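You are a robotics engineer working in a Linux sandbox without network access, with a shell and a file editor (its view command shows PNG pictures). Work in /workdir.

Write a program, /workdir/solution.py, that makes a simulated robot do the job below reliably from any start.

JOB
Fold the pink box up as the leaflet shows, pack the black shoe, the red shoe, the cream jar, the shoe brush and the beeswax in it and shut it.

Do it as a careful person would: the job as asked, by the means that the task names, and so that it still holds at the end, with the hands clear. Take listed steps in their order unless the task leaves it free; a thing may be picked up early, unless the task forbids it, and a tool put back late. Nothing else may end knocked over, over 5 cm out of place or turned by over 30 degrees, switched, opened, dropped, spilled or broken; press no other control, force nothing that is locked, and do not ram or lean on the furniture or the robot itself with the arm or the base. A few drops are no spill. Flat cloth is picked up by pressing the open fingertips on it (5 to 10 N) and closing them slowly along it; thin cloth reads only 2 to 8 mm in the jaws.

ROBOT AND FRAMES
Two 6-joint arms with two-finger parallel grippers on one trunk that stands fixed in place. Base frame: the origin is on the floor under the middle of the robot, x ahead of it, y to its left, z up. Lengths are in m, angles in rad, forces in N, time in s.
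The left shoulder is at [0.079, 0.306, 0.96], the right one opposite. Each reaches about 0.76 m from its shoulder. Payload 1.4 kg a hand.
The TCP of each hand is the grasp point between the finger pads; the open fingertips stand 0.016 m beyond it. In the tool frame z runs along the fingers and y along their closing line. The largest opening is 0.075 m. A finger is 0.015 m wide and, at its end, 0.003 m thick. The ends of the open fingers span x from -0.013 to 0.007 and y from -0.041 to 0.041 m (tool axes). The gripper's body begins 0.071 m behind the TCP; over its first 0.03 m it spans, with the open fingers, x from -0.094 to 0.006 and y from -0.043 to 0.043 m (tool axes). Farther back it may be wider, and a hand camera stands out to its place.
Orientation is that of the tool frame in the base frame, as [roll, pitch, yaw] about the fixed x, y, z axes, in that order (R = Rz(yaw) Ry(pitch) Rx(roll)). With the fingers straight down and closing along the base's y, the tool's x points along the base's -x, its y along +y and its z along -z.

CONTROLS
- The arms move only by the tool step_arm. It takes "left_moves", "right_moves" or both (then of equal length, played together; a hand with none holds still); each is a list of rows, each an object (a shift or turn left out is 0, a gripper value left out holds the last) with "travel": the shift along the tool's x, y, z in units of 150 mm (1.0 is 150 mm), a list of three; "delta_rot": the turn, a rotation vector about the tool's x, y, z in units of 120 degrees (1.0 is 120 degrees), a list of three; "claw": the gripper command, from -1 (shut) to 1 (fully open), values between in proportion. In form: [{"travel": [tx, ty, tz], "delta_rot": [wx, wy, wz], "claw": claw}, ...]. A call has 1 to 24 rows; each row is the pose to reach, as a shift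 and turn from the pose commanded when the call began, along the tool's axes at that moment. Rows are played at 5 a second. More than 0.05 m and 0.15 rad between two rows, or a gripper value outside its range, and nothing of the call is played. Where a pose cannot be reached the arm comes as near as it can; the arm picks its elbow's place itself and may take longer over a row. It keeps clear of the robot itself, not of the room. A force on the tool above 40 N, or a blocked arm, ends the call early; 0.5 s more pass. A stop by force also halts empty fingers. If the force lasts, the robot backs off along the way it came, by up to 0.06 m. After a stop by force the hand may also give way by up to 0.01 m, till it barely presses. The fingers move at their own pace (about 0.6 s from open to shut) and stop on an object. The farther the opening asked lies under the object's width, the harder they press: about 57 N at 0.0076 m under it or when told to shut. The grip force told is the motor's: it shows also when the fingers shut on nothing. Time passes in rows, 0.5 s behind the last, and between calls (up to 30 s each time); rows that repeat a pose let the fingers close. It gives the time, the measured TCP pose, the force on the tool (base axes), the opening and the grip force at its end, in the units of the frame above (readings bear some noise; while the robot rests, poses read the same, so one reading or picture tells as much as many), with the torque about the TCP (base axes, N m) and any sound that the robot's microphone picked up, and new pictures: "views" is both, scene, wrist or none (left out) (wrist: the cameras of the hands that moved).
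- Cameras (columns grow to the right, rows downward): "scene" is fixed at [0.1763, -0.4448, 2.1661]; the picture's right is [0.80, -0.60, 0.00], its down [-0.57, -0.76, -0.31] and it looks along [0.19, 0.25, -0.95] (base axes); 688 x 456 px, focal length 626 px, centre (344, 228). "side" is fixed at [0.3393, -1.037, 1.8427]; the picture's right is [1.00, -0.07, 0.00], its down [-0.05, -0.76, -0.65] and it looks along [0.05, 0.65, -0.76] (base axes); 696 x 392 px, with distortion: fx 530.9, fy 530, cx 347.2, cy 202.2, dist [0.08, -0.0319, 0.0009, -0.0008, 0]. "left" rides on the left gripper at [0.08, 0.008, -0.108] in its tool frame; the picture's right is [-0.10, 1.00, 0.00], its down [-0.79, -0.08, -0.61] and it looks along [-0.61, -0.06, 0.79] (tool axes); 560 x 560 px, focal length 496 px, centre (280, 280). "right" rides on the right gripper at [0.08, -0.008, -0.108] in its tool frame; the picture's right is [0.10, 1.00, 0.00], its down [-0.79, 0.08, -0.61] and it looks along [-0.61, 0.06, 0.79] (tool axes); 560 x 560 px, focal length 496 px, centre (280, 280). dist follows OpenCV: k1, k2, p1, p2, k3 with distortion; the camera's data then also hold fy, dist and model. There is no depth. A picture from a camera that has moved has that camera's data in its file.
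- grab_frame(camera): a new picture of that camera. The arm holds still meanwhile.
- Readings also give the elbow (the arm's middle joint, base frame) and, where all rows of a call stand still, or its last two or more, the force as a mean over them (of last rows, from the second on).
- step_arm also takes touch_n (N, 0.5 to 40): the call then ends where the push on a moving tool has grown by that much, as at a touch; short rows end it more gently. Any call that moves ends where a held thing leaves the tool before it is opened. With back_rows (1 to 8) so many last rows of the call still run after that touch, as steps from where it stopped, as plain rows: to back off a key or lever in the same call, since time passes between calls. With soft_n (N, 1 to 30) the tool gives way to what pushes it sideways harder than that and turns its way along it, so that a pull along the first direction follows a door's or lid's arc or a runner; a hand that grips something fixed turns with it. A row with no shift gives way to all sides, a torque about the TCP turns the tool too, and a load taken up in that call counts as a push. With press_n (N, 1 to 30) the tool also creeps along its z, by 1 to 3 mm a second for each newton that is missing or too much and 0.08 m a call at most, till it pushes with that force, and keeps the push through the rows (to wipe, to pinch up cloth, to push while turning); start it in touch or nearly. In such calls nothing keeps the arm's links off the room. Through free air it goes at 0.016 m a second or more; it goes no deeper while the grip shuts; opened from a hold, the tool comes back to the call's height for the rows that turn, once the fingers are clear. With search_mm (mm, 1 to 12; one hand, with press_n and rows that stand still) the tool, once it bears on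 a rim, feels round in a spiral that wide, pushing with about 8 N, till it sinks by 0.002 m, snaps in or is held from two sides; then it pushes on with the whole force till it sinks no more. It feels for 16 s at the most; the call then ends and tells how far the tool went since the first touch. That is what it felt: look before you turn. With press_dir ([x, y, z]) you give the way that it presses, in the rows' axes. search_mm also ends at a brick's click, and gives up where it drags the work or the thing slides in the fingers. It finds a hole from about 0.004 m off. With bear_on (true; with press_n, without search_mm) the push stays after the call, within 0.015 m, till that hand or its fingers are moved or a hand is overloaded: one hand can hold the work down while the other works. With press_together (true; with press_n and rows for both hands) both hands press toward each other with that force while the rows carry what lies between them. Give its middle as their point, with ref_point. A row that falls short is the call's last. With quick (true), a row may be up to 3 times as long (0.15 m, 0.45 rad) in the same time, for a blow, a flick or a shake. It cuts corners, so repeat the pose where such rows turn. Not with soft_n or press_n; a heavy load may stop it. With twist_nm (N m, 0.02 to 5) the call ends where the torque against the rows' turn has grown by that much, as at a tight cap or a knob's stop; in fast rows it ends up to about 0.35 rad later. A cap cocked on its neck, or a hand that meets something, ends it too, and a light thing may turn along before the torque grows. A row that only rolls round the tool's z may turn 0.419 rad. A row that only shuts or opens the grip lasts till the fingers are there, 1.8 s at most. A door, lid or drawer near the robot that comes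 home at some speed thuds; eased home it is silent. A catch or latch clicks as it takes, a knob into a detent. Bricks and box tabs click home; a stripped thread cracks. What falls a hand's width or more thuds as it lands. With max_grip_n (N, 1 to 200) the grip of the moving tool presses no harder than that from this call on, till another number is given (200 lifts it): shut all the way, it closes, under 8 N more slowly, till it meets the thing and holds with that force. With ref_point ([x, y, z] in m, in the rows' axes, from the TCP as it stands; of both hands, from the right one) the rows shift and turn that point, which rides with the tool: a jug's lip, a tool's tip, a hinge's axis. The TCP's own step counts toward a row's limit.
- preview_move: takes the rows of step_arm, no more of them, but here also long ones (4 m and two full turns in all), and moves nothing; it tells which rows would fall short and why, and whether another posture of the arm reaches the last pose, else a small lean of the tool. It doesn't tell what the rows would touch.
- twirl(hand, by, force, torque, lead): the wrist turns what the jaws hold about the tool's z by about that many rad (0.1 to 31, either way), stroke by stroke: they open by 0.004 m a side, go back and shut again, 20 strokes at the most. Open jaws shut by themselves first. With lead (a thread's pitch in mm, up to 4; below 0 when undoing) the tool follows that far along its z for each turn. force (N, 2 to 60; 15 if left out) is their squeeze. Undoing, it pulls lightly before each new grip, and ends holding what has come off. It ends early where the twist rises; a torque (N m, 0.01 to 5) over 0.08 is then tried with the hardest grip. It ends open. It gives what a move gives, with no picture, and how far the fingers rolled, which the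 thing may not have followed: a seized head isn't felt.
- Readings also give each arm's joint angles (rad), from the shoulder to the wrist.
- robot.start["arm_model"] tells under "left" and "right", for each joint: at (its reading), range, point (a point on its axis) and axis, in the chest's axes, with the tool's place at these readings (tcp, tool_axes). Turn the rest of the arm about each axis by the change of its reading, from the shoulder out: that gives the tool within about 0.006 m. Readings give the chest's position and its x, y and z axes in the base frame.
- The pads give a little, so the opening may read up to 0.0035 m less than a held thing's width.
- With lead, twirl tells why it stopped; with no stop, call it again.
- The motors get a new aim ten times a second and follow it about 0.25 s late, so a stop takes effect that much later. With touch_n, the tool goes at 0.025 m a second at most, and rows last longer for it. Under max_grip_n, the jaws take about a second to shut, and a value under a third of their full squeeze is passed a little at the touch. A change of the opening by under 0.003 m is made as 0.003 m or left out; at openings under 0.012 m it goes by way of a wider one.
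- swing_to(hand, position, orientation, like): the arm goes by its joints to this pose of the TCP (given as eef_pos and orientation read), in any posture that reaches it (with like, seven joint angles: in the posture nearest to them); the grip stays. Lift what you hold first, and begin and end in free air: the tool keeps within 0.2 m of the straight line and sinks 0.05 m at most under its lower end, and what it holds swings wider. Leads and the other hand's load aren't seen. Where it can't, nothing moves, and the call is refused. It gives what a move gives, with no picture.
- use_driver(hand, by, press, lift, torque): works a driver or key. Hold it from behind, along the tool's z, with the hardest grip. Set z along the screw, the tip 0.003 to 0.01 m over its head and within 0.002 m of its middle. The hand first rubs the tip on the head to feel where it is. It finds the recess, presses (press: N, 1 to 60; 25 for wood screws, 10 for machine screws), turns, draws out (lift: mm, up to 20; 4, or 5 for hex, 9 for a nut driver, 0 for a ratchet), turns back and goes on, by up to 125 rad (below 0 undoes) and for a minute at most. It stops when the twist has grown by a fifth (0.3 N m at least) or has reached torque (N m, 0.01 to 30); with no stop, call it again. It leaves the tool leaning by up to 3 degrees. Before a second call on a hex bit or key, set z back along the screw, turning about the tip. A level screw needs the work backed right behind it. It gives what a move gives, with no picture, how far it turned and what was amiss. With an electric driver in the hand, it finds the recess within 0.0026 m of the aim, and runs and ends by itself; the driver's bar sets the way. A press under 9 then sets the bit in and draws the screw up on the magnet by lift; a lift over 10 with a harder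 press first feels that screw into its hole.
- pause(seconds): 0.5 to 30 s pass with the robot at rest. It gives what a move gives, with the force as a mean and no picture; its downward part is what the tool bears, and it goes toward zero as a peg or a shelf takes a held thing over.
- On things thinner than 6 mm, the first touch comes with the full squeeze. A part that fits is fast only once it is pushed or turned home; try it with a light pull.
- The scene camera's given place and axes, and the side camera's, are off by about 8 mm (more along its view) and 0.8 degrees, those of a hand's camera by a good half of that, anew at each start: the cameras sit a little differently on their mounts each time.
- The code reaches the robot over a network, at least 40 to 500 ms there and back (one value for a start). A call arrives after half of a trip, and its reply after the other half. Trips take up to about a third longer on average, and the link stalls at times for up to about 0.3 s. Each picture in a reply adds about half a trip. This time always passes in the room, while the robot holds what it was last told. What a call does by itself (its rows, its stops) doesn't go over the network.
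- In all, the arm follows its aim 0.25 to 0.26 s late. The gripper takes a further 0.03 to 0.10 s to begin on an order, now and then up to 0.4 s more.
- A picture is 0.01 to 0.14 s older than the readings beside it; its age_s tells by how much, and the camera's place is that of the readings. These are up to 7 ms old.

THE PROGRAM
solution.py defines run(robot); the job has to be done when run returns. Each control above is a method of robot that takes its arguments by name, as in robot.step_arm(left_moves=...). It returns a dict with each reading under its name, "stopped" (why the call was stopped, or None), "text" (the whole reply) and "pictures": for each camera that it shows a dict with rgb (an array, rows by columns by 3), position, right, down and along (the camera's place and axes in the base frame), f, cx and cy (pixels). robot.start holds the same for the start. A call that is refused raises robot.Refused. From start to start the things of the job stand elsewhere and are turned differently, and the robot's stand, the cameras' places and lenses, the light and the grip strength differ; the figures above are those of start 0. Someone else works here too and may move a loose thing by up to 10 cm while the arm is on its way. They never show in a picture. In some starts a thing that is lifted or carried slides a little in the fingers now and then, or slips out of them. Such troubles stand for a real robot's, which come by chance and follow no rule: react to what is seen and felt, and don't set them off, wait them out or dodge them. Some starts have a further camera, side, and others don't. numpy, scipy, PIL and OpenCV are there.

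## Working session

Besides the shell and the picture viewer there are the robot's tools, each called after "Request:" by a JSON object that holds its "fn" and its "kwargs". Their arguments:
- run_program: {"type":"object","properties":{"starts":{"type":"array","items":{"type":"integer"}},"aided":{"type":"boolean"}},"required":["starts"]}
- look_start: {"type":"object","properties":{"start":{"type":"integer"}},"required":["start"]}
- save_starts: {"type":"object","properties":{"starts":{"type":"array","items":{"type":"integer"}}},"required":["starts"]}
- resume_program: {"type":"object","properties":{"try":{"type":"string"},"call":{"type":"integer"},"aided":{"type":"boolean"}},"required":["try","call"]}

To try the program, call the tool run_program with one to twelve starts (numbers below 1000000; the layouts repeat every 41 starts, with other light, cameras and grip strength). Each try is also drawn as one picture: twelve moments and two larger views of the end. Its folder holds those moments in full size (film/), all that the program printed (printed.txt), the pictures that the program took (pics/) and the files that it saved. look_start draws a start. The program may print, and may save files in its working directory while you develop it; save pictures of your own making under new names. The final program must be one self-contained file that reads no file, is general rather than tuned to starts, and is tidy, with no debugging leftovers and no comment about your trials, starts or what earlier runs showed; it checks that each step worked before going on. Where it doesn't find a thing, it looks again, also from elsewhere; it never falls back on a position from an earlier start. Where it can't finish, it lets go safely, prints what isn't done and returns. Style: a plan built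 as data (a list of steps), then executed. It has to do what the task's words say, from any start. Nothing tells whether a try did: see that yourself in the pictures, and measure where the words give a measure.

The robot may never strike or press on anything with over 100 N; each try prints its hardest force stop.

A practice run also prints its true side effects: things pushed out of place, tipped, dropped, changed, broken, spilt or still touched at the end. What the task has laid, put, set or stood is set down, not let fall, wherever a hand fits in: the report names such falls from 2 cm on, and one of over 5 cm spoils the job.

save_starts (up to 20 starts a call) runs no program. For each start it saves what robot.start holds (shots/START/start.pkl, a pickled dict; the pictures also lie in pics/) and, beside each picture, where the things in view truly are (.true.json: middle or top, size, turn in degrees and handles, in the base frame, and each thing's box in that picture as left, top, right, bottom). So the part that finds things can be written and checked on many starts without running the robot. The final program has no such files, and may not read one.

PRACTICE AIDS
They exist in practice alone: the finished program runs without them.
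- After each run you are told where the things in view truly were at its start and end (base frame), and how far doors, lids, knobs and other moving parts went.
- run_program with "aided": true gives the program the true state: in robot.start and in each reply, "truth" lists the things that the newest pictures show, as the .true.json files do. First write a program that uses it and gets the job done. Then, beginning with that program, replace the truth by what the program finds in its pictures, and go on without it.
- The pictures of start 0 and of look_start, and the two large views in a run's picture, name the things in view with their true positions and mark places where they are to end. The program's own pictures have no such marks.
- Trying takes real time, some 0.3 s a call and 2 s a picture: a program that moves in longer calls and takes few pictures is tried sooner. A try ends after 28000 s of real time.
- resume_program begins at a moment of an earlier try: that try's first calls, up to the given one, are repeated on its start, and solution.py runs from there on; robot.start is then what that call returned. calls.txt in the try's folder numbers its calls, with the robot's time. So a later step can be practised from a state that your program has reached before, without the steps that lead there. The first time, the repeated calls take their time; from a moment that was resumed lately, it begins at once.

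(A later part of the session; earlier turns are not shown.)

```bash
cd /workdir && cat src/d_see.py src/e_start.py
```

```text
# ---------------------------------------------------------------- seeing

# One finger's outline as its hand camera sees it (tool axes, y counted from the pad).
FINGER = np.array([(-34.28, 0, -24), (-6.22, 0, 15.04), (6.55, 0, 15.04), (6.55, 2.73, 15.04),
                   (6.55, 7.46, -11.94), (6.55, 15.39, -31)])
FINGER_SAMPLES = ((0.05, 0.93, 14), (0.2, 0.8, 4), (0.35, 0.65, 3), (0.12, 0.85, 8), (0.12, 0.9, 10))


class View:
    """One picture, with what the robot read when it was taken."""

    def __init__(self, camera, picture, arm=None):
        self.camera, self.focal = camera, picture["f"]
        self.centre = np.array([picture["cx"], picture["cy"]], float)
        axes = Rotation.from_matrix(np.c_[picture["right"], picture["down"], picture["along"]]).as_matrix()
        self.mount = pose_of(axes, np.array(picture["position"]) * 1000)
        if arm:
            self.mount = inverse(arm.read_pose()) @ self.mount
            self.joints, self.gap = arm.bent_joints(), arm.gap()
        self.rgb = cv2.GaussianBlur(picture["rgb"].astype(np.float32), (0, 0), 0.8)
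        red, green, blue = np.moveaxis(self.rgb, 2, 0)
        self.bright = self.rgb.max(2)
        self.redness, self.blueness = (red - green) / (red + green + 10), (blue - green) / (blue + green + 10)
        lit = np.percentile(self.bright[:len(red) * 2 // 3], 70)
        self.clear = cv2.erode((self.bright > 0.45 * lit).astype(np.uint8), np.ones((5, 5))) > 0
        card = self.clear & (self.redness > 0.1) & (self.redness < 0.24) & (self.blueness > -0.05)
        self.card_redness = np.median(self.redness[card]) if card.sum() > 300 else 0.16
        self.pink = np.clip((self.redness - self.card_redness) / 0.16 + 1, -0.2, 1.2)
        self.clear &= (self.redness < self.card_redness + 0.14) & ((self.pink < 0.4) | (self.blueness > -0.08))

    def pixels(self, points):
        """Where points, given in the camera's frame, fall in the picture."""
        return points[..., :2] / np.maximum(points[..., 2:], 5) * self.focal + self.centre

    def hull(self, points):
        return cv2.convexHull(np.round(np.clip(self.pixels(points), -9000, 9000)).astype(np.int32))

    def card_votes(self):
        return cv2.GaussianBlur(np.where(self.clear, np.clip(2 * self.pink - 1, -1, 1), 0).astype(np.float32), (0, 0), 1.5)

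    def tints(self):
        """Each pixel's redness, yellowness and brightness against the table's."""
        plain = self.clear & (abs(self.redness) < 0.06) & (abs(self.blueness + 0.03) < 0.06)
        plain &= self.bright >= np.percentile(self.bright[plain], 40) if plain.any() else True
        rgb = self.rgb / (np.median(self.rgb[plain], 0) if plain.sum() > 500 else np.median(self.bright))
        red, green, blue = np.moveaxis(rgb, 2, 0)
        return np.dstack([(red - green) / (red + green + 0.05), (green - blue) / (green + blue + 0.05), rgb.max(2)])

    def unhidden(self):
        """For each pixel, 0 where the camera's own hand hides the table, and else 1."""
        hidden = np.zeros(self.bright.shape, np.uint8)
        if self.camera in HANDS:
            finger = np.r_[FINGER, [(-94, 0, -40), (-94, 24, -40), (6.6, 24, -40), (6.6, 24, -70)]] + (0, self.gap / 2, 0)
            for part in (finger, finger * (1, -1, 1), grid((-120, 8), (-70, 70), (-56, -70))):
                cv2.fillConvexPoly(hidden, self.hull(apply(inverse(self.mount), part)), 1)
        return 1 - ((cv2.dilate(hidden, np.ones((61, 61))) > 0) & (self.tints[..., 2] < 0.55)).astype(np.float32)

    @functools.lru_cache(8)
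    def votes(self, colour):
        """For each pixel that shows the table, 1 where it has a colour and -1 where it has not."""
        low, high = np.array(colour, np.float32).T
        return np.clip(np.minimum(self.tints - low, high - self.tints) / np.float32([0.02, 0.03, 0.1]), -1, 1).min(2) * self.unhidden


def sample(image, pixels, outside=0.0, order=1):
    return map_coordinates(image, [pixels[..., 1], pixels[..., 0]], order=order, cval=outside, output=np.float32)


def find_edges(image, usable, pixels, normals, reach, least):
    """Along each normal, the offset of the image's steepest fall, and whether there is one."""
    offsets = np.arange(-reach - 2, reach + 2.1, 0.5)
    spots = pixels[:, None] + normals[:, None] * offsets[:, None]
    values, good = sample(image, spots), sample(usable.astype(np.uint8), spots, order=0)
    fall = (values[:, :-6] - values[:, 6:]) * good[:, :-6] * good[:, 6:] * good[:, 3:-3]
    offsets = offsets[3:-3]
    best = np.clip((fall * (1 - 0.3 * abs(offsets) / reach)).argmax(1), 1, len(offsets) - 2)
    before, peak, after = (fall[np.arange(len(best)), best + i] for i in (-1, 0, 1))
    found = (peak > least) & (before > 0) & (after > 0) & (peak >= 0.95 * np.maximum(before, after))
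    return offsets[best] + np.clip(0.25 * (before - after) / np.minimum(before - 2 * peak + after, -1e-6), -0.5, 0.5), found


class World:
    """A Kalman filter over the box's place and creases, the arms' joint offsets and the cameras' mounts."""

    BOX = np.arange(3)
    ANGLE = {name: 3 + i for i, name in enumerate(HINGES)}
    OFFSETS = {"left": np.arange(17, 23), "right": np.arange(23, 29)}
    MOUNT = {"left": np.arange(29, 35), "right": np.arange(35, 41), "scene": np.arange(41, 47)}
    STAND = {"left": np.arange(47, 52), "right": np.arange(52, 57)}
    JITTER = np.arange(57, 63)
    JITTER_SPREAD = [0.7, 0.7, 0.7, 0.12, 0.12, 0.12]

    def __init__(self):
        joints, mount = [1.0, 1.0, 1.0, 3.0, 3.0, 3.0], [4.5, 4.5, 5.0, 0.35, 0.35, 0.35]
        spread = ([50, 50, 20] + [0.05] * len(HINGES) + joints * 2 + mount * 2 + [8, 8, 14, 0.8, 0.8, 0.8]
                  + [8, 5, 4, 0.5, 0.7] * 2 + self.JITTER_SPREAD)
        self.state, self.covariance = np.zeros(len(spread)), np.diag(np.square(spread))
        self.state[0] = 400.0

    def offsets(self, hand):
        return np.radians(self.state[self.OFFSETS[hand]])

    def stand(self, hand, state=None):
        """The small pose by which an arm as a whole stands off its nominal place."""
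        return FOOT[hand] @ nudge(np.r_[(self.state if state is None else state)[self.STAND[hand]], 0]) @ inverse(FOOT[hand])

    def box(self, state=None):
        return box_at(*(self.state if state is None else state)[self.BOX])

    def angle(self, name):
        return self.state[self.ANGLE[name]]

    def angles(self, state=None):
        return {name: (self.state if state is None else state)[i] for name, i in self.ANGLE.items()}

    def panels(self, state=None):
        return unfold(self.box(state), self.angles(state))

    def camera(self, view, state=None):
        state = self.state if state is None else state
        pose = view.mount @ nudge(state[self.MOUNT[view.camera]]) @ nudge(state[self.JITTER])
        if view.camera in HANDS:
            joints = view.joints + np.radians(state[self.OFFSETS[view.camera]])
            pose = self.stand(view.camera, state) @ forward(view.camera, joints) @ pose
        return pose

    def doubt_box(self, shift_by, turn_by):
        self.covariance[self.BOX, self.BOX] += np.square([shift_by, shift_by, turn_by])

    def set_angle(self, name, angle, spread):
        self._reset(self.ANGLE[name], angle, spread)

    def set_box(self, box, shift_by, turn_by):
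        self.state[self.BOX] = place_of(box)
        self.doubt_box(shift_by, turn_by)

    def _reset(self, index, value, spread):
        self.state[index] = value
        self.covariance[index, :] = self.covariance[:, index] = 0
        self.covariance[index, index] = np.square(spread)

    def _fit(self, state, active, measure, reaches):
        """Iterate edge search and a robust Gauss-Newton step; gives the state, its covariance and the last misses."""
        prior, state = np.linalg.inv(self.covariance), state.copy()
        for reach in reaches:
            offset, expected = measure(state, reach)
            misses, slopes = offset(state), np.zeros((0, len(state)))
            if len(misses) < 12:
                return self.state, self.covariance, misses, expected
            slopes = np.zeros((len(misses), len(state)))
            for i in active:
                moved = state.copy()
                moved[i] += 0.01
                slopes[:, i] = (offset(moved) - misses) / 0.01
            scale, step = max(0.7, reach / 5), np.zeros(len(state))
            for _ in range(6):
                weights = 1 / (1 + ((misses + slopes @ step) / scale) ** 2) / (2 * scale) ** 2
                information = prior + slopes.T @ (slopes * weights[:, None])
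                step = -np.linalg.solve(information, slopes.T @ (weights * misses) + prior @ (state - self.state))
            state += step
            misses = misses + slopes @ step
        return state, np.linalg.inv(information), misses, expected

    def _accept(self, state, covariance):
        self.state, self.covariance = state, covariance
        self._reset(self.JITTER, 0.0, self.JITTER_SPREAD)

    def see_fingers(self, view):
        """Calibrate a hand camera's mount from the outline of its own fingers."""
        points = np.concatenate([FINGER[i] + np.linspace(*shares)[:, None] * (FINGER[i + 1] - FINGER[i])
                                 for i, shares in enumerate(FINGER_SAMPLES)]) + (0, view.gap / 2, 0)
        along = np.concatenate([np.tile(unit(FINGER[i + 1] - FINGER[i]), (shares[2], 1))
                                for i, shares in enumerate(FINGER_SAMPLES)])
        points, along = np.r_[points, points * (1, -1, 1)], np.r_[along, -along * (1, -1, 1)]
        index = self.MOUNT[view.camera]

        def pixels(state, at):
            return view.pixels(apply(inverse(view.mount @ nudge(state[index])), at))

        def measure(state, reach):
            start = pixels(state, points)
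            normals = unit(pixels(state, points + along) - start) @ [[0, -1], [1, 0]]
            offsets, found = find_edges(-view.bright, view.bright >= 0, start, normals, reach, 25)
            edges = start + normals * offsets[:, None]
            return (lambda trial: ((pixels(trial, points) - edges) * normals).sum(1)[found]), len(points)

        state, covariance, misses, expected = self._fit(self.state, index, measure, (35, 25, 12, 8, 5, 3, 3))
        good = (abs(misses) < 0.8).sum() > 0.7 * expected
        if good:
            self._accept(state, covariance)
        return good

    def _outline(self, view, state, free):
        """The rim points that stand against the background: per panel, and all their pixels and outward normals."""
        to_camera = inverse(self.camera(view, state))
        poses = {name: to_camera @ pose for name, pose in self.panels(state).items()}
        covered = np.zeros(view.pink.shape, np.uint8)
        for name, pose in poses.items():
            cv2.fillConvexPoly(covered, view.hull(apply(pose, SLABS[name])), 1)
        rims, spots, normals = {}, [], []
        for name, pose in poses.items():
            points, along = RIMS[name]
            eye = inverse(pose)[:3, 3]
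            across = unit(np.cross(along, points - eye))
            across *= np.sign((across * np.cross(along, (0, 0, 1))).sum(1))[:, None]
            points = points + np.sign(across[:, 2:]) * (0, 0, CARD / 2)
            seen = apply(pose, points)
            spot = view.pixels(seen)
            normal = unit(view.pixels(apply(pose, points + along)) - spot) @ [[0, -1], [1, 0]]
            normal *= np.sign(((view.pixels(apply(pose, points + across)) - spot) * normal).sum(1))[:, None]
            keep = seen[:, 2] > 30
            for distance in (2, (2 + free) / 2, free):
                keep &= sample(covered, spot + normal * distance, 1, 0) == 0
            rims[name] = points[keep]
            spots.append(spot[keep])
            normals.append(normal[keep])
        return rims, np.concatenate(spots), np.concatenate(normals)

    def see_box(self, view, start=None, wider=()):
        """Fit the box's outline; gives the share of the outline in view that matches, and takes a good fit over."""
        reaches = wider + ((14, 8, 5, 3, 3) if view.camera in HANDS else (5, 4, 3, 2, 2))

        def measure(state, reach):
            rims, spots, normals = self._outline(view, state, reach + 3)
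            offsets, found = find_edges(view.pink, view.clear, spots, normals, reach, 0.3)
            edges = spots + normals * offsets[:, None]

            def offset(trial):
                to_camera, poses = inverse(self.camera(view, trial)), self.panels(trial)
                seen = np.concatenate([apply(to_camera @ poses[name], points) for name, points in rims.items()])
                return ((view.pixels(seen) - edges) * normals).sum(1)[found]

            clear = view.clear.astype(np.uint8)
            return offset, (sample(clear, spots + 4 * normals, 0, 0) * sample(clear, spots - 4 * normals, 0, 0)).sum()

        active = np.r_[self.BOX, self.loose_creases(0.1), self.OFFSETS.get(view.camera, []), self.STAND.get(view.camera, []),
                       self.MOUNT[view.camera], self.JITTER].astype(int)
        state, covariance, misses, expected = self._fit(self.state if start is None else start, active, measure, reaches)
        share = (abs(misses) < 1.3).sum() / max(expected, 30)
        if share > 0.6:
            self._accept(state, covariance)
        return share

    def loose_creases(self, spread=8.0):
        return [i for i in self.ANGLE.values() if self.covariance[i, i] > spread ** 2]

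    def search_angles(self, view):
        """Give the creases that are much in doubt the angles with which the box covers the picture's pink best."""
        loose, to_camera, state = self.loose_creases(), inverse(self.camera(view)), self.state.copy()

        def suits(angles):
            state[loose] = angles
            covered = np.zeros(view.pink.shape, np.uint8)
            for name, pose in self.panels(state).items():
                cv2.fillConvexPoly(covered, view.hull(apply(to_camera @ pose, SLABS[name])), 1)
            return view.card_votes[covered > 0].sum() - 4 * (np.square(angles - self.state[loose]) / self.covariance[loose, loose]).sum()

        if loose:
            self._reset(loose, max(grid(*[np.arange(0, 96, 3 * len(loose))] * len(loose)), key=suits), 5)

    def search_box(self, view, shift_by, turn_by, start=None, grain=8.0):
        """The state with the box at the place, within the given ranges, where its outline suits the picture best."""
        state = (self.state if start is None else start).copy()
        poses, box = self.panels(state), self.box(state)
        camera = self.camera(view, state)
        wide = View.__new__(View)
        wide.focal, wide.centre, wide.pink = 300.0, np.array([450.0, 450.0]), np.zeros((900, 900))
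        wide.camera, wide.mount, wide.joints = view.camera, view.mount, getattr(view, "joints", None)
        rims, spots, normals = self._outline(wide, state, 8)
        points = np.concatenate([apply(poses[name], rim) for name, rim in rims.items()])
        outward = np.c_[normals, np.zeros(len(normals))] @ camera[:3, :3].T
        points, outward = points[::3], outward[::3]
        probes = apply(inverse(box), np.concatenate([points + outward * grain * k for k in (-0.7, -2, 0.7, 2)]))
        signs = np.repeat([1, 1, -1, -1], len(points))
        steps = np.arange(-(shift_by // grain), shift_by // grain + 1) * grain
        shifts = np.array([(x, y, 0) for x in steps for y in steps])
        to_camera, best = inverse(camera), (-np.inf, None)
        for turn in np.arange(-(turn_by // (grain / 2)), turn_by // (grain / 2) + 1) * grain / 2:
            seen = apply(to_camera @ box @ rz(turn), probes) + (shifts @ to_camera[:3, :3].T)[:, None]
            scores = sample(view.card_votes, view.pixels(seen), order=0) @ signs
            if scores.max() > best[0]:
                best = scores.max(), (*shifts[scores.argmax(), :2], turn)
        state[self.BOX] += best[1]
        return state


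# ---------------------------------------------------------------- getting about, looking round and calibrating

EYE = np.array([80.0, 0, -108.0])               # a hand camera's place in the tool
GAZE = unit([-0.39, 0, 0.92])                   # the middle of the part of its picture that the fingers leave free


def upright(hand, point, lean=0.0, tilt=0.0, roll=0.0):
    """The tool's turn over a point: leaning out from the arm's foot, tilted sideways and rolled."""
    return rz(bearing(point[0] - 60, point[1] - 300 * SIDE[hand])) @ ry(-lean) @ rx(tilt) @ rz(roll) @ DOWN


def aimed(turn, target, distance):
    """The tool pose with the given turn whose camera looks at the target."""
    return shift(*(np.asarray(target) - apply(turn, EYE + GAZE * distance))) @ turn


def steepness(eye, target):
    return bearing(length((eye - target)[..., :2]), (eye - target)[..., 2])


def raised(arm, tool, height):
    """A pose so much higher; where the arm needs that, drawn in or out or leaning out. It may still be out of reach."""
    centre = shift(*tool[:3, 3]) @ rz(bearing(*(tool - FOOT[arm.hand])[:2, 3]))
    draws, leans = grid((0, 12, 25, 45, 70, -25, -50), (0, 6, 12, 20, 30)).T
    tools = centre @ shift(-draws, 0, height) @ ry(-leans) @ inverse(centre) @ tool
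    margins = arm.plan(Pose(tools))[2]
    return tools[np.where(margins > 1.5, abs(draws) + 2 * leans, 1000 - margins).argmin()] if height > 0 else tool


def travel(arm, pose):
    """Go to a pose, high enough for the hand and its load to pass over all that stands on the table."""
    obstacles, best, ends = arm.cell.obstacles(), (-np.inf, None), np.array([arm.goal.tool, pose.tool])
    for level in TABLE + np.array([0, 100, 140, 180, 220, 260, 300]):
        lifted = np.array([raised(arm, end, level - end[2, 3]) for end in ends])
        if level > TABLE and (arm.plan(Pose(lifted))[2] < np.minimum(arm.plan(Pose(ends))[2], 1)).any():
            continue
        q = solve(arm.hand, np.array([ends[0], *lifted, ends[1]]))
        way = forward(arm.hand, np.concatenate([np.linspace(q[i], q[i + 1], count)[1:] for i, count in enumerate((4, 24, 4))]))
        room = hand_clearance(way, np.full(len(way), OPEN), obstacles)
        if arm.load is not None:
            room = np.minimum(room, cKDTree(obstacles).query(apply(way, arm.load))[0].min(1))
        room = room[np.min(length(way[:, None, :3, 3] - ends[:, :3, 3]), 1) > 15].min(initial=ENOUGH)
        best = max(best, (room, lifted, way), key=lambda option: option[0])
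        if room >= ENOUGH:
            break
    if arm.load is not None:
        return arm.move(*map(Pose, best[2]), step=30, turn=7, holding=True)
    up, over = best[1]
    if up[2, 3] > ends[0, 2, 3]:
        arm.move(Pose(up), step=40)
    arm.swing(Pose(over, pose.gap))
    if over[2, 3] > ends[1, 2, 3]:
        arm.move(pose, step=35)


def park(cell, *hands, back=0):
    """Take hands out of the way and out of the scene camera's view."""
    for hand in hands or HANDS:
        arm, place = cell.arms[hand], (200 - 140 * back, (560 + 40 * back) * SIDE[hand], 990)
        if length(arm.goal.tool[:3, 3] - place) > 30 or arm.goal.gap < OPEN - 3:
            travel(arm, Pose(shift(*place) @ upright(hand, place), OPEN))


def back_off(arm):
    """Set down what the hand holds, let go, and draw the fingers out of whatever they are in."""
    if arm.goal.force.any() or length(arm.push()) > 2:
        arm.move(Pose(arm.tool()), step=15)
    arm.astray = 0.0
    if arm.load is not None and arm.gap() > 8:
        drop = apply(arm.goal.tool, arm.load)[:, 2].min() - TABLE
        for _ in range(int(drop / 8) + 1):
            arm.move(Pose(shift(z=-8) @ arm.goal.tool, 0.0))
            if arm.push()[2] < -3:
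                break
    arm.load, gap = None, min(arm.gap() + 14, OPEN)
    if arm.goal.tool[2, 3] < TABLE + 200:
        arm.move(*[Pose(arm.goal.tool, gap)] * 3, max_grip_n=200)
        with contextlib.suppress(Stuck):
            arm.move(Pose(arm.goal.tool @ shift(z=-30)), step=10)
        while arm.goal.tool[2, 3] < TABLE + 200:
            arm.move(Pose(raised(arm, arm.goal.tool, 40)), step=15)


def withdraw(cell):
    """Free both hands and park them, as far as that can be done."""
    steps = [functools.partial(back_off, arm) for arm in cell.arms.values()]
    for step in steps + [functools.partial(park, cell, hand) for hand in HANDS * 2]:
        with contextlib.suppress(Stuck, cell.robot.Refused):
            step()


def find_box(world, view):
    """Bring the box's place up to date from a picture of the whole table, also if it has been moved."""
    best = 0.0, None
    for reach, turn, grain in ((0, 0, 0), (40, 16, 6), (140, 56, 10), (260, 180, 16)):
        state = world.state
        for _ in range(2 if reach and world.loose_creases() else 1):
            if reach:
                state = world.search_box(view, 16, 6, world.search_box(view, reach, turn, state, grain), grain=4)
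            trial = copy.deepcopy(world)
            trial.set_box(world.box(state), *((20, 8) if reach else (4, 1.5)))
            trial.search_angles(view)
            state = trial.state
        best = max(best, (trial.see_box(view), trial), key=lambda fit: fit[0])
        if best[0] > (0.8 if reach < 40 else 0.6):
            world.state, world.covariance = best[1].state, best[1].covariance
            return
    raise Stuck("the box cannot be made out")


def peek(arm, target, like=None, distance=260):
    """A picture of a spot, taken as steeply as can be and from a pose that is like another one."""
    choices = grid((-10, 5, 20, 35), [0], range(-120, 121, 20))
    poses = stack([Pose(aimed(upright(arm.hand, target, *choice), target, distance), OPEN) for choice in choices])
    room = sweep(arm, poses, arm.cell.obstacles(), spare=-10)[0] * (steepness(apply(poses.tool, EYE), target) > 42)
    expect(room.max() > 5, f"the {arm.hand} hand cannot get a view")
    costs = length(solve(arm.hand, poses.tool) - solve(arm.hand, arm.goal.tool if like is None else like)) + choices[:, 0] / 25
    travel(arm, poses[np.where(room > 5, costs, np.inf).argmin()])
    return arm.cell.look(arm.hand)


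def find_thing(cell, view, name):
    """Look for a thing where it was, and then all over the table."""
    tiles = grid(np.arange(cell.near_edge + 90, 800, 180), np.arange(cell.left_edge - 90, -720, -180))
    last = [([cell.things[name][:2, 3]], 20)] if name in cell.things else []
    for centres, reach in last + [(tiles, 94)]:
        score, pose = see_thing(view, cell.world, name, centres, reach)
        if score > SURE[name] and cell.inside_table(pose[:2, 3]) > -5:
            cell.things[name] = pose
            return True
    return False


def look_round(cell, names):
    """Search the table with the hands' cameras, for things that the camera over it does not show."""
    spots = grid(cell.near_edge + np.array([90, 290]), np.arange(cell.left_edge - 90, -640, -200))
    for spot in sorted(spots, key=lambda spot: spot[1]):
        arm = cell.arms[HANDS[int(spot[1] < 0)]]
        if all(name in cell.things for name in names):
            break
        with contextlib.suppress(Stuck, cell.robot.Refused):
            park(cell, OTHER[arm.hand])
            view = peek(arm, (*spot, TABLE), distance=370)
            for name in names:
                if name not in cell.things:
                    find_thing(cell, view, name)
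    park(cell)


def survey(cell, surroundings=False):
    """With the hands parked, see where the box and the loose things are, and if wanted all else."""
    world = cell.world
    park(cell)
    view = cell.look("scene")
    find_box(world, view)
    if surroundings:
        cell.near_edge, cell.left_edge = see_table(view, world)
    missing = [name for name in THINGS if name not in cell.packed and not find_thing(cell, view, name)]
    if surroundings:
        leaflet, match = see_leaflet(view, world)
        expect(match > 0.6, "the leaflet cannot be made out")
        cell.fixtures = apply(leaflet, LEAFLET)
        cell.fixtures = np.r_[cell.fixtures, see_bystanders(view, world, cell.obstacles())]
    unknown = [name for name in missing if name not in cell.things]
    if unknown:
        park(cell, back=1)
        view = cell.look("scene")
        unknown = [name for name in unknown if not find_thing(cell, view, name)]
    if unknown and all(arm.calibrated for arm in cell.arms.values()):
        look_round(cell, unknown)
    take_stock(cell)
    print("  survey", world.state[:3], believed(world), "|", truebox(), hinges(), "missing", missing, thing_errors(cell))  #D


def calibration_views(cell, hand, count):
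    """Poses as unlike each other as can be from which the hand's camera sees the blank's rim."""
    arm, box, random = cell.arms[hand], cell.world.box(), np.random.default_rng(len(cell.setbacks))
    corners = apply(box, [(x, y, 0) for x in (-135, 135) for y in (-125, 110, 230)])
    poses = stack([Pose(aimed(upright(hand, target, *random.uniform((-10, -35, -100), (35, 35, 100))), target,
                              random.uniform(250, 330)), OPEN) for target in random.choice(corners, 1500)])
    x, y, z = poses.point().T
    poses = poses[(x > 250) & (x < 500) & (y * SIDE[hand] > -130) & (np.minimum(z, apply(poses.tool, EYE)[:, 2]) > TABLE + 100)]
    poses = poses[sweep(arm, poses, cell.fixtures, spare=-30)[0] > 15]
    joints = arm.plan(poses)[0] * (2, 2, 2, 1.5, 1.5, 0.7)
    chosen = [np.linalg.norm(joints - joints.mean(0), axis=1).argmin()]
    while len(chosen) < count:
        chosen.append(np.linalg.norm(joints[:, None] - joints[chosen], axis=2).min(1).argmax())
    return [poses[i] for i in chosen]


def calibrate(cell, hand, wanted=7):
    """Learn where an arm's fingers truly are from pictures of them and of the flat blank, which must lie still."""
    arm, world = cell.arms[hand], cell.world
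    before, fingers, matched = copy.deepcopy(world), False, 0
    for pose in calibration_views(cell, hand, 2 * wanted):
        try:
            travel(arm, pose)
        except cell.robot.Refused:
            continue
        view = cell.look(hand)
        fingers = fingers or world.see_fingers(view)
        if matched < 2:
            matched += world.see_box(view, world.search_box(view, 48, 8), (30, 20)) > 0.6
        else:
            matched += world.see_box(view) > 0.6
        if fingers and matched >= wanted:
            break
    park(cell, hand)
    after, view = copy.deepcopy(before), cell.look("scene")
    find_box(after, view)
    if not fingers or matched < wanted or (apart(after.box(), before.box()) > (3, 1)).any():
        cell.world = after
        raise Stuck(f"the {hand} arm's calibration did not come out")
    world.see_box(view)
    arm.calibrated = True
```

```bash
cd /workdir && for s in 0 22 7 4 13 3 21; do echo -n "$s: "; grep -m1 " 36 miss" runs/104_start$s/log.txt | sed 's/.*g[45][0-9] //'; done; echo; grep -h " 36 miss" runs/099_*/log.txt runs/10[0-3]_*/log.txt | sed 's/.*g[45][0-9] //' | head -20; sed -n 1,409p src/g_fold.py
```

```text
0: BR90 FW89 WT78 IW101 BW91 LID53 WL87 WR88 FLAP67
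22: BR90 FW89 WT77 IW102 BW91 LID55 WL87 WR87 FLAP67
7: BL90 BR90 WT77 IW102 BW91 LID44 WL87 WR86 FLAP68
4: BR90 FW89 WT77 IW102 BW91 LID56 WL88 WR88 FLAP68
13: BR90 FW90 WT76 IW103 BW91 LID54 WL87 WR86 FLAP67
3: BL90 FW89 WT78 IW101 BW91 LID55 WL88 WR88 FLAP68
21: BR90 FW90 WT73 IW106 BW91 LID54 WL87 WR87 FLAP67

BL91 FW90 WT77 IW102 BW91 LID45 WL76 WR74 FLAP67
BL90 FW90 WT76 IW103 BW91 LID46 WL71 WR70 FLAP77
BL90 BR90 FW90 WT75 IW103 BW7 LID126 WL41 FLAP80
BL90 FW90 WT77 IW102 BW91 LID55 WL85 WR86 FLAP68
BR90 FW90 WT77 IW102 BW91 LID45 WL82 WR74 FLAP67
BR93 FW89 WT77 IW102 BW91 LID46 WL80 WR73 FLAP67
BL90 FW90 WT74 IW105 BW91 LID46 WL80 WR69 FLAP80
BL91 BR91 WT76 IW103 BW91 LID46 WL84 WR75 FLAP66
# ---------------------------------------------------------------- folding

def check_box(cell, hands, *ways):
    """Make sure from close by, else from above, that the box has not been moved, and let the ways follow it."""
    world, before = cell.world, cell.world.box()
    world.doubt_box(2, 0.7)
    seen = any(world.see_box(cell.look(hand)) > 0.6 for hand in hands) or world.see_box(cell.look("scene")) > 0.5
    print("  check", hands, seen, apart(world.box(), before))  #D
    expect(seen and (apart(world.box(), before) < (12, 4)).all(), "the box is not where it was")
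    for way in ways:
        way.follow(before, world.box())


def take_hold(hold):
    hold.arm.move(hold.at(45), hold.at(28))
    hold.arm.settle(1.5)
    hold.arm.move(hold.at(8), hold.at(3), hold.at(0), *[hold.at(0, 1)] * 3, step=10)
    show("hold", hold)
    expect(length(hold.miss()) < 12 and hold.arm.gap() > 1, "the hand did not get hold of the box")


def let_go(hold):
    hold.arm.move(*[hold.at(0)] * 3, hold.at(15), hold.at(60), step=15)


def take_places(cell, way, hold=None):
    """Bring the working hand over its place, and let the other one hold the box."""
    park(cell, OTHER[way.arm.hand])
    travel(way.arm, Pose(way.outline()[0].tool, OPEN))
    if hold:
        travel(hold.arm, hold.at(60))
        check_box(cell, [hold.arm.hand, way.arm.hand], way, hold)
        take_hold(hold)
    check_box(cell, [way.arm.hand] + ([hold.arm.hand] if hold else []), way)


@contextlib.contextmanager
def in_place(cell, way, hold=None):
    take_places(cell, way, hold)
    yield way.arm
    if hold:
        let_go(hold)
    park(cell, OTHER[way.arm.hand])


def swept(angles, name, *stages, without=()):
    """The box's points at all stages of a crease's turn."""
    fixed = set(PANELS) - set(family(name))
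    return np.concatenate([surface(angles, without)] + [surface({**angles, name: stage}, fixed) for stage in stages])


class SideStroke(Finger):
    """The outer finger's pad lifts a side wall by its edge."""

    WIDTH, YIELD, FIRM, LEAN, GAP = 41.1, 5.7, 11.0, 4.0, 74.0

    def beside(self, height, force=(0, 0), off=5.0):
        return self.at(self.WIDTH + off, height - CARD / 2, self.LEAN, self.GAP, force)

    def along_arc(self, angle, rest, overlap, most):
        """The pose with the wall at an angle, its edge so far up the pad, and the force that this takes."""
        need = self.YIELD * np.clip((angle - rest) / (18 + 0.4 * rest), 0, 1)
        inward = min(most, max(need, 2.0) / max(sin(angle), 0.01))
        lift = (need - inward * sin(angle)) / max(cos(angle), 0.3)
        x, z = self.WIDTH * cos(angle) + CARD / 2 * sin(angle), self.WIDTH * sin(angle) - CARD / 2 * cos(angle)
        return self.at(x, z - overlap, self.LEAN, self.GAP, (-inward, lift))

    def outline(self):
        return [self.beside(60), self.along_arc(0, 0, 0, self.FIRM), self.along_arc(24, 0, 0, self.FIRM),
                self.along_arc(45, 5, 3, 8), self.along_arc(70, 5, 3, 8)]


def lift_side_ways(angles, name):
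    frame, outward = crease_frame(angles, name), np.sign(CREASE[name][0, 3])
    strokes = [SideStroke(frame, sense, pitch) for sense in (1, -1) for pitch in (-30, -20, -10, 0, 10, 20)]
    holding = holds([(-outward * x, 0) for x in (20, 45, 70)], (-35, -15, 0, 15, 35), (2 * outward, 0, -23))
    return [(Ways(strokes, surface(angles, family(name))), Ways(holding, swept(angles, name, 70)))]


def touch_table(finger, above, down):
    """Set the fingertip on the table, and take the height read there for the table's."""
    finger.arm.move(above)
    finger.arm.settle()
    finger.arm.move(Pose(down.tool, down.gap, at=down.at), down, step=5)
    if -1.5 < finger.miss()[2] < 5:
        finger.frame = shift(z=finger.miss()[2]) @ finger.frame


def meet_edge(stroke, force):
    """Push the finger against the flap's edge, and take the place where it stops for the edge's. Tells if it does stop."""
    touch_table(stroke, stroke.beside(10), stroke.beside(0, (0, -2)))
    stroke.arm.move(stroke.beside(0, (-3, -3), 0), stroke.beside(0, (-force, -2), 0), step=6)
    if length(stroke.miss()[:2]) > 16:
        return False
    stroke.frame = shift(*np.clip(stroke.miss()[:2], -10, 10)) @ stroke.frame
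    stroke.arm.move(stroke.beside(0, (-force, -2), 0), step=6)
    show("anch", stroke)
    return True


def lift_side(cell, name, stroke, hold):
    """A first, short stroke leaves the edge a little off the table, so that the second gets under it."""
    with in_place(cell, stroke, hold) as arm:
        frame = stroke.frame
        cell.world.set_angle(name, 0, 15)
        for angle in range(10, 39, 4) if meet_edge(stroke, stroke.FIRM) else ():
            arm.move(stroke.along_arc(angle, 0, 0, stroke.FIRM), step=3)
            show(angle, stroke)
            if stroke.push()[0] > -6:
                arm.move(stroke.at(10, 30, stroke.LEAN, stroke.GAP))
            if stroke.place()[1] > stroke.WIDTH * sin(23) - CARD / 2:
                break
        stroke.frame = frame
        arm.move(stroke.beside(12), step=12)
        if not meet_edge(stroke, 8):
            arm.move(stroke.beside(0))
        arm.move(*[stroke.along_arc(angle, 5, 3, 8) for angle in range(10, 71, 5)], step=3)
        show("up", stroke)
        lifted = stroke.push()[0] < -2.5
        stroke.frame = frame
        arm.move(stroke.at(stroke.place()[0], 35, stroke.LEAN, stroke.GAP), stroke.beside(35), stroke.beside(60), step=10)
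        expect(lifted, f"the {name} slipped off the finger")
        cell.world.set_angle(name, 43, 5)


class Clamp(Finger):
    """The jaws take a raised flap from its free edge and turn it round its crease; the table holds the rest flat."""

    RADIUS, PEAK = 18.0, 152.0

    def around(self, angle, inner=0.0, outer=0.0, back=0.0, press=0.0):
        """The tool in line with the flap at an angle, the pads so far to its inner and outer side."""
        radius = self.RADIUS + back
        return self.at(radius * cos(angle) + outer * sin(angle), radius * sin(angle) - outer * cos(angle),
                       90 - angle, inner + outer, (0, -press))

    def outline(self):
        return [self.around(75, 8, 32, 60), self.around(75, 8, 32), self.around(110), self.around(self.PEAK, press=3)]


def bend_side_ways(angles, name):
    frame = crease_frame(angles, name)
    clamps = [Clamp(frame, sense, pitch) for sense in (1, -1) for pitch in (-40, -30, -20, -10, 0, 10, 20)]
    return [(Ways(clamps, surface(angles, family(name))), None)]


def bend_side(cell, name, clamp):
    with in_place(cell, clamp) as arm:
        arm.move(clamp.around(75, 8, 32, 60), clamp.around(75, 8, 32, 30))
        arm.settle(1.5)
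        arm.move(clamp.around(75, 8, 32))
        show("astride", clamp)
        cell.world.set_angle(name, 0, 30)
        arm.move(*[clamp.around(75, 8, outer) for outer in (24, 16, 8)], *[clamp.around(75, half, half) for half in (4, 0, 0, 0)])
        show("clamped", clamp)
        expect(arm.squeeze(), f"the {name} is not between the jaws")
        arm.move(*[clamp.around(angle, press=3) for angle in np.linspace(80, clamp.PEAK, 12)], turn=7)
        cell.call("pause", seconds=7)
        show("over", clamp)
        arm.move(*[clamp.around(angle) for angle in range(135, 84, -10)])
        arm.move(*[clamp.around(85, 12, 12)] * 3, clamp.around(85, 12, 12, 60))
        show("rel", clamp)
        for crease in family(name):
            cell.world.set_angle(crease, 85 if crease == name else -13, 4)


def mix(before, after, share):
    return {name: angle + (after[name] - angle) * share for name, angle in before.items()}


class Grip(Way):
    """The jaws take a flap and lead it from where it stands over a peak, and back to where it will rest.

    With no pitch the tool points at the crease, else partly along it. To spare the wrist it may start rolled ahead
    of the flap, which the jaws then bring round as they shut.
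    """

    def __init__(self, name, stages, sense, pitch, ahead, spot, play):
        self.name, self.spot, self.pitch, self.sense, self.ahead, self.play = name, spot, pitch, sense, ahead, play
        self.start, self.peak, self.rest = stages
        self.taken = {**self.start, name: self.start[name] + ahead}
        self.turn = rz(pitch) @ pose_of(np.c_[(0, sense, 0), (0, 0, -sense), (-1, 0, 0)])
        self.frame, self.cost = np.eye(4), ahead / 15

    def at(self, angles, play=0.0, back=0.0):
        lead, pivot = max(self.taken[self.name] - angles[self.name], 0), 8 * cos(self.pitch)
        flap = self.frame @ crease_frame(angles, self.name) @ ry(-angles[self.name]) @ shift(*self.spot)
        return Pose(flap @ shift(pivot) @ ry(-lead) @ shift(-pivot) @ self.turn @ shift(z=-TIP - back), 2 * play + 0.5 * lead)

    def through(self, before, after, count):
        return [self.at(mix(before, after, share)) for share in np.linspace(0, 1, count)]

    def outline(self):
        return [self.at(self.start, self.play, 50), self.at(self.start, self.play), *self.through(self.taken, self.peak, 4),
                self.at(self.rest, 10, 50)]


def grip_ways(angles, name, peak, places, play, touched, holding, held=()):
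    """Ways to grip a flap at places given as (pitch, spot), and to hold the box meanwhile."""
    peak = {**angles, **peak}
    rest = {**mix(peak, angles, 0.6), name: 0.635 * (peak[name] - 11)}
    grips = [Grip(name, (angles, peak, rest), sense, pitch, ahead, spot, play)
             for sense in (1, -1) for pitch, spot in places for ahead in (0, 25, 50)]
    stages = [mix(angles, peak, share) for share in (0, 0, 0, 1 / 3, 2 / 3, 1)] + [rest]
    return [(Ways(grips, [surface(stage, touched) for stage in stages]),
             Ways(holding, np.concatenate([surface(stage, held) for stage in stages[2:6]])))]


def ear_ways(angles, name):
    outward, up = np.sign(CREASE[name][0, 3]), np.sign(crease_frame(angles, name)[2, 1])
    places = [(up * pitch, (33 - 6 * cos(pitch), up)) for pitch in (60, 75, 90, 105, 120)]
    spots = [(-outward * x, y) for x, y in ((65, 0), (80, 175), (0, 200), (70, -125))]
    side = PANELS[name][0]
    return grip_ways({**angles, side: 88}, name, {name: 153}, places, 17, (name, side), holds(spots, (-45, 0, 45, 90), (0, 0, -8)))


def wing_ways(angles, name):
    up = np.sign(CREASE[name][0, 3])
    places = [(up * pitch, (16 + 8 * sin(pitch), up * 18 * sin(pitch))) for pitch in (20, 40, 55, 70, 85)]
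    return grip_ways(angles, name, {name: 150, "back wall": min(angles["back wall"], 30)}, places, 13, [name], front_pinches(-75, -40, 0, 40, 75), FRONT)


def flap_ways(angles, name):
    places = [(pitch, (15 + 6 * abs(sin(pitch)), 85 * np.sign(pitch) * (abs(pitch) > 35))) for pitch in range(-75, 76, 15)]
    return grip_ways(angles, name, {name: 118, "back wall": min(angles["back wall"], 20)}, places, 13, [name], front_pinches(-75, -40, 0, 40, 75), FRONT)


def turn_flap(cell, name, grip, hold):
    with in_place(cell, grip, hold) as arm:
        arm.move(*[grip.at(grip.start, grip.play, 50)] * 2, grip.at(grip.start, grip.play, 30))
        arm.settle(1.5)
        arm.move(*[grip.at(grip.start, play) for play in (grip.play, 9, 4)], *grip.through(grip.start, grip.taken, 5),
                 *[grip.at(grip.taken)] * 3, step=10)
        show("clamped", grip)
        expect(arm.squeeze(), f"the {name} is not between the jaws")
        cell.world.set_angle(name, 40, 20)
        arm.move(*grip.through(grip.taken, grip.peak, 12), turn=7)
        expect(arm.squeeze(), f"the {name} slipped from the jaws")
        cell.call("pause", seconds=5)
        show("over", grip)
        arm.move(*grip.through(grip.peak, grip.rest, 6), *[grip.at(grip.rest, 10)] * 2, grip.at(grip.rest, 10, 50), turn=7)
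        show("rel", grip)
        for crease in lineage(name):
            cell.world.set_angle(crease, grip.rest[crease], 5)


class Roll(Finger):
    """The inner fingertip lifts the front wall by the inner wall's edge, pushes it over and presses it down inside."""

    WIDTH, TORQUE, BACK, GAP, LEAN = 87.6, 270.0, 2.7, 55.0, -2.0
    TOP, TOP_WIDTH = 41.1, 6.6

    def tip(self, x, z, force=(0, 0), gap=GAP, lean=LEAN):
        return self.at(x, z, lean, gap, force, inner=True)

    def beside(self, height, force=(0, 0), off=5.0):
        return self.tip(self.WIDTH + self.BACK + off, height - CARD / 2, force)

    def rising(self, angle, overlap, rest=None, peak=45):
        """The three panels rise as one, their edge so far up the finger's back; rest is where they spring back to."""
        need = np.interp(angle, (0, 22, 40, 85), (0, 300, 310, 220)) / self.WIDTH
        inward = min(8.0, max(need, 2.0) / max(sin(angle), 0.01))
        if rest:
            need *= np.clip((angle - rest) / (peak - rest), 0, 1)
            inward = need / sin(angle)
        lift = (need - inward * sin(angle)) / max(cos(angle), 0.3)
        x, z = self.WIDTH * cos(angle) + CARD / 2 * sin(angle), self.WIDTH * sin(angle) - CARD / 2 * cos(angle)
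        return self.tip(x + self.BACK + 0.17 * overlap, z - overlap, (-inward, lift))

    def tipping(self, angle, overlap):
        """The front wall stands against the sides, and the inner wall tips over by an angle."""
        radius = self.WIDTH - self.TOP - overlap
        along, across = np.array([-sin(angle), cos(angle)]), np.array([-cos(angle), -sin(angle)])
        x, z = (self.BACK, self.TOP) + radius * along - CARD / 2 * across
        force = np.interp(angle, (0, 28, 90), (0, 255, 210)) / radius
        ease = np.interp(angle, (45, 80), (0, 1))
        return self.tip(x + 2 * ease, z, (1.3 * ease - force * cos(angle), -force * sin(angle)))

    def astride(self, gap, z, press=0.0):
        """The jaws lie round the doubled wall."""
        return self.tip(-4.5 - max(gap - 9, 0) / 2, z, (0, -press), gap, 0)

    def outline(self):
        return [self.beside(60), self.rising(0, 0), self.rising(45, 3), self.tipping(28, 8), self.tipping(60, 8),
                self.tip(-30, 31, (1, -10), 42, 0), self.tip(-8, 5, (0, -22), 0, 0)]


def roll_ways(angles, name):
    frame = crease_frame(angles, name)
    rolls = [Roll(frame, sense, pitch) for sense in (1, -1) for pitch in (-30, -20, -10, 0, 10, 20)]
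    holding = holds([(x, 45) for x in (-35, 0, 35)], (70, 90, 110), (0, -3, -22))
    return [(Ways(rolls, surface(angles, FRONT)), Ways(holding, swept(angles, name, 90)))]


def loosen_front(roll):
    """Each stroke leaves the edge higher, so that the next gets farther under it."""
    arm, frame = roll.arm, roll.frame
    meet_edge(roll, 7)
    arm.move(*[roll.rising(angle, 0) for angle in (6, 12, 18, 20, 18, 12, 6)], roll.beside(4, (-2, 0), 0), roll.beside(4), step=4)
    show("rel", roll)
    roll.frame = frame
    meet_edge(roll, 5)
    arm.move(*[roll.rising(angle, 3) for angle in range(5, 46, 5)], step=5)
    show(45, roll)
    expect(roll.push()[0] < -1.5, "the front wall slipped off the finger")
    arm.move(*[roll.rising(angle, 3, 20) for angle in range(40, 9, -10)], step=10)


def raise_front(roll, rest):
    """Stand the front wall up from the angle at which it rests, and tip the inner wall over."""
    arm = roll.arm
    arm.move(roll.beside(6), step=10)
    arm.move(*[roll.rising(angle, 9, rest, rest + 22) for angle in (*range(12, 61, 4), *range(65, 96, 5))], step=8)
    show(95, roll)
    for last in range(30, 91, 15):
        arm.move(*[roll.tipping(angle, 9) for angle in (last - 10, last - 5, last)], step=5)
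        show(("tip", last), roll)
        expect(length(roll.push()) > 3, "the inner wall slipped off the finger")


def latch_front(cell, roll):
    """Press the inner wall down, pinch it home, and push it down under a light grip till its tabs click."""
    arm, clicks = roll.arm, cell.clicks
    for x, z, force in ((-30, 36, 8), (-30, 31, 10), (-28, 25, 10), (-26, 19, 9), (-23, 13, 7), (-23, 13, 10), (-23, 13, 13)):
        arm.move(roll.tip(x, z, (1, -force), 42, 0), step=4)
        show(("down", z), roll)
        if roll.place()[1] < 17:
            break
    for gap in (26, 20, 14):
        arm.move(*[roll.tip(1.5 - gap, 10, (0, 0), gap, 0)] * 2, step=4)
    for grip in (15, 13, 16, 14, 18, 12):
        with contextlib.suppress(Stuck):
            if arm.gap() > 10:
                arm.move(*[roll.astride(0, 10)] * 6, *[roll.astride(0, 5, 22)] * 4, step=4, max_grip_n=200)
                show("pinched", roll)
            if cell.clicks < clicks + 2:
                arm.move(*[roll.astride(0, 10)] * 2, *[roll.astride(20, 13)] * 4, step=4)
                arm.move(*[roll.astride(0, 13)] * 8, step=4, max_grip_n=grip)
                arm.move(*[roll.astride(0, 5, 22)] * 4, step=4)
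                show(("pushed", grip, arm.reading("grasp_force")), roll)
        if cell.clicks >= clicks + 2:
            for crease, angle in (("front wall", 90), ("wall top", 80), ("inner wall", 100)):
                cell.world.set_angle(crease, angle, 0.05)
            break
    arm.move(roll.astride(0, 6), *[roll.astride(28, 8)] * 4, step=4, max_grip_n=200)
    expect(cell.clicks >= clicks + 2, "the inner wall's tabs did not click into their slots")
    arm.move(roll.astride(28, 70))
    show("rel", roll)


def roll_front(cell, name, roll, hold):
    rest = cell.world.angle(name)
    with in_place(cell, roll, hold):
        cell.world.set_angle(name, 20, 30)
        if rest < 14:
            loosen_front(roll)
        raise_front(roll, max(rest, 18))
        latch_front(cell, roll)


class LidStroke(Finger):
    """The back of the shut fingers goes under the edge of the lid's flap and raises lid and back wall."""

    WIDTH, TILT, MOST = 201.5, 8.0, 96.0

    def beside(self, height):
        return self.at(self.WIDTH + 12, height, 30, 0.0)

    def under(self, angle, rest=0.0):
        """The edge lies on the fingers' back at an angle; rest is where the lid springs back to."""
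        need, overlap = np.interp(angle, (rest, rest + 26, 100), (0, 260, 220)) / self.WIDTH, 20.0
        lean, slant = np.interp(angle, (20, 80), (30, 10)), max(angle, 35)
        x = self.WIDTH * cos(angle) + 6 - overlap * sin(lean)
        return self.at(x, self.WIDTH * sin(angle) - overlap * cos(lean), lean, 0.0, (-need * cos(90 - slant), need * sin(90 - slant)))

    def outline(self):
        return [self.beside(70), self.beside(3)] + [self.under(angle) for angle in (10, 35, 60, 80, self.MOST)]


def raise_lid_ways(angles, name):
    frame = crease_frame(angles, name)
    strokes = [LidStroke(frame, sense, pitch, along) for sense in (1, -1) for pitch in (-30, -15, 0, 15) for along in (-60, 0, 60)]
    return [(Ways(strokes, surface(angles, family(name))),
             Ways(front_pinches(-60, 0, 60, height=15), swept({**angles, "lid": 22}, name, 20, 45, 70, 86, without=FRONT)))]


def raise_lid(cell, name, stroke, hold):
    """The holding hand tips the box, so that the lid's edge comes off the table."""
    with in_place(cell, stroke, hold) as arm:
        toe = hold.frame @ shift(y=-72.2)
        hold.arm.move(hold.at(0, 1).moved(toe @ rx(stroke.TILT) @ inverse(toe)), turn=2)
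        show("tilt", hold)
        arm.move(*[stroke.beside(70)] * 2, stroke.beside(25))
        arm.settle(1.5)
        arm.move(stroke.beside(3), stroke.under(7), step=8)
        show("under", stroke)
        cell.world.set_angle(name, 0, 30)
        arm.move(*[stroke.under(angle) for angle in range(10, 35, 4)], step=10)
        show(34, stroke)
        expect(stroke.push()[0] < -0.7, "the fingers did not get under the lid")
        hold.arm.move(hold.at(0, 1), turn=2)
        arm.move(*[stroke.under(angle) for angle in np.arange(36, stroke.MOST + 1, 4)], step=16)
        show("top", stroke)
        cell.call("pause", seconds=3)
        arm.move(*[stroke.under(angle, 54) for angle in range(92, 41, -5)], step=20)
        arm.move(Pose(shift(z=50) @ arm.goal.tool))
        show("back", stroke)
        cell.world.set_angle(name, 42, 15)
        cell.world.set_angle("lid", 1, 2)
```

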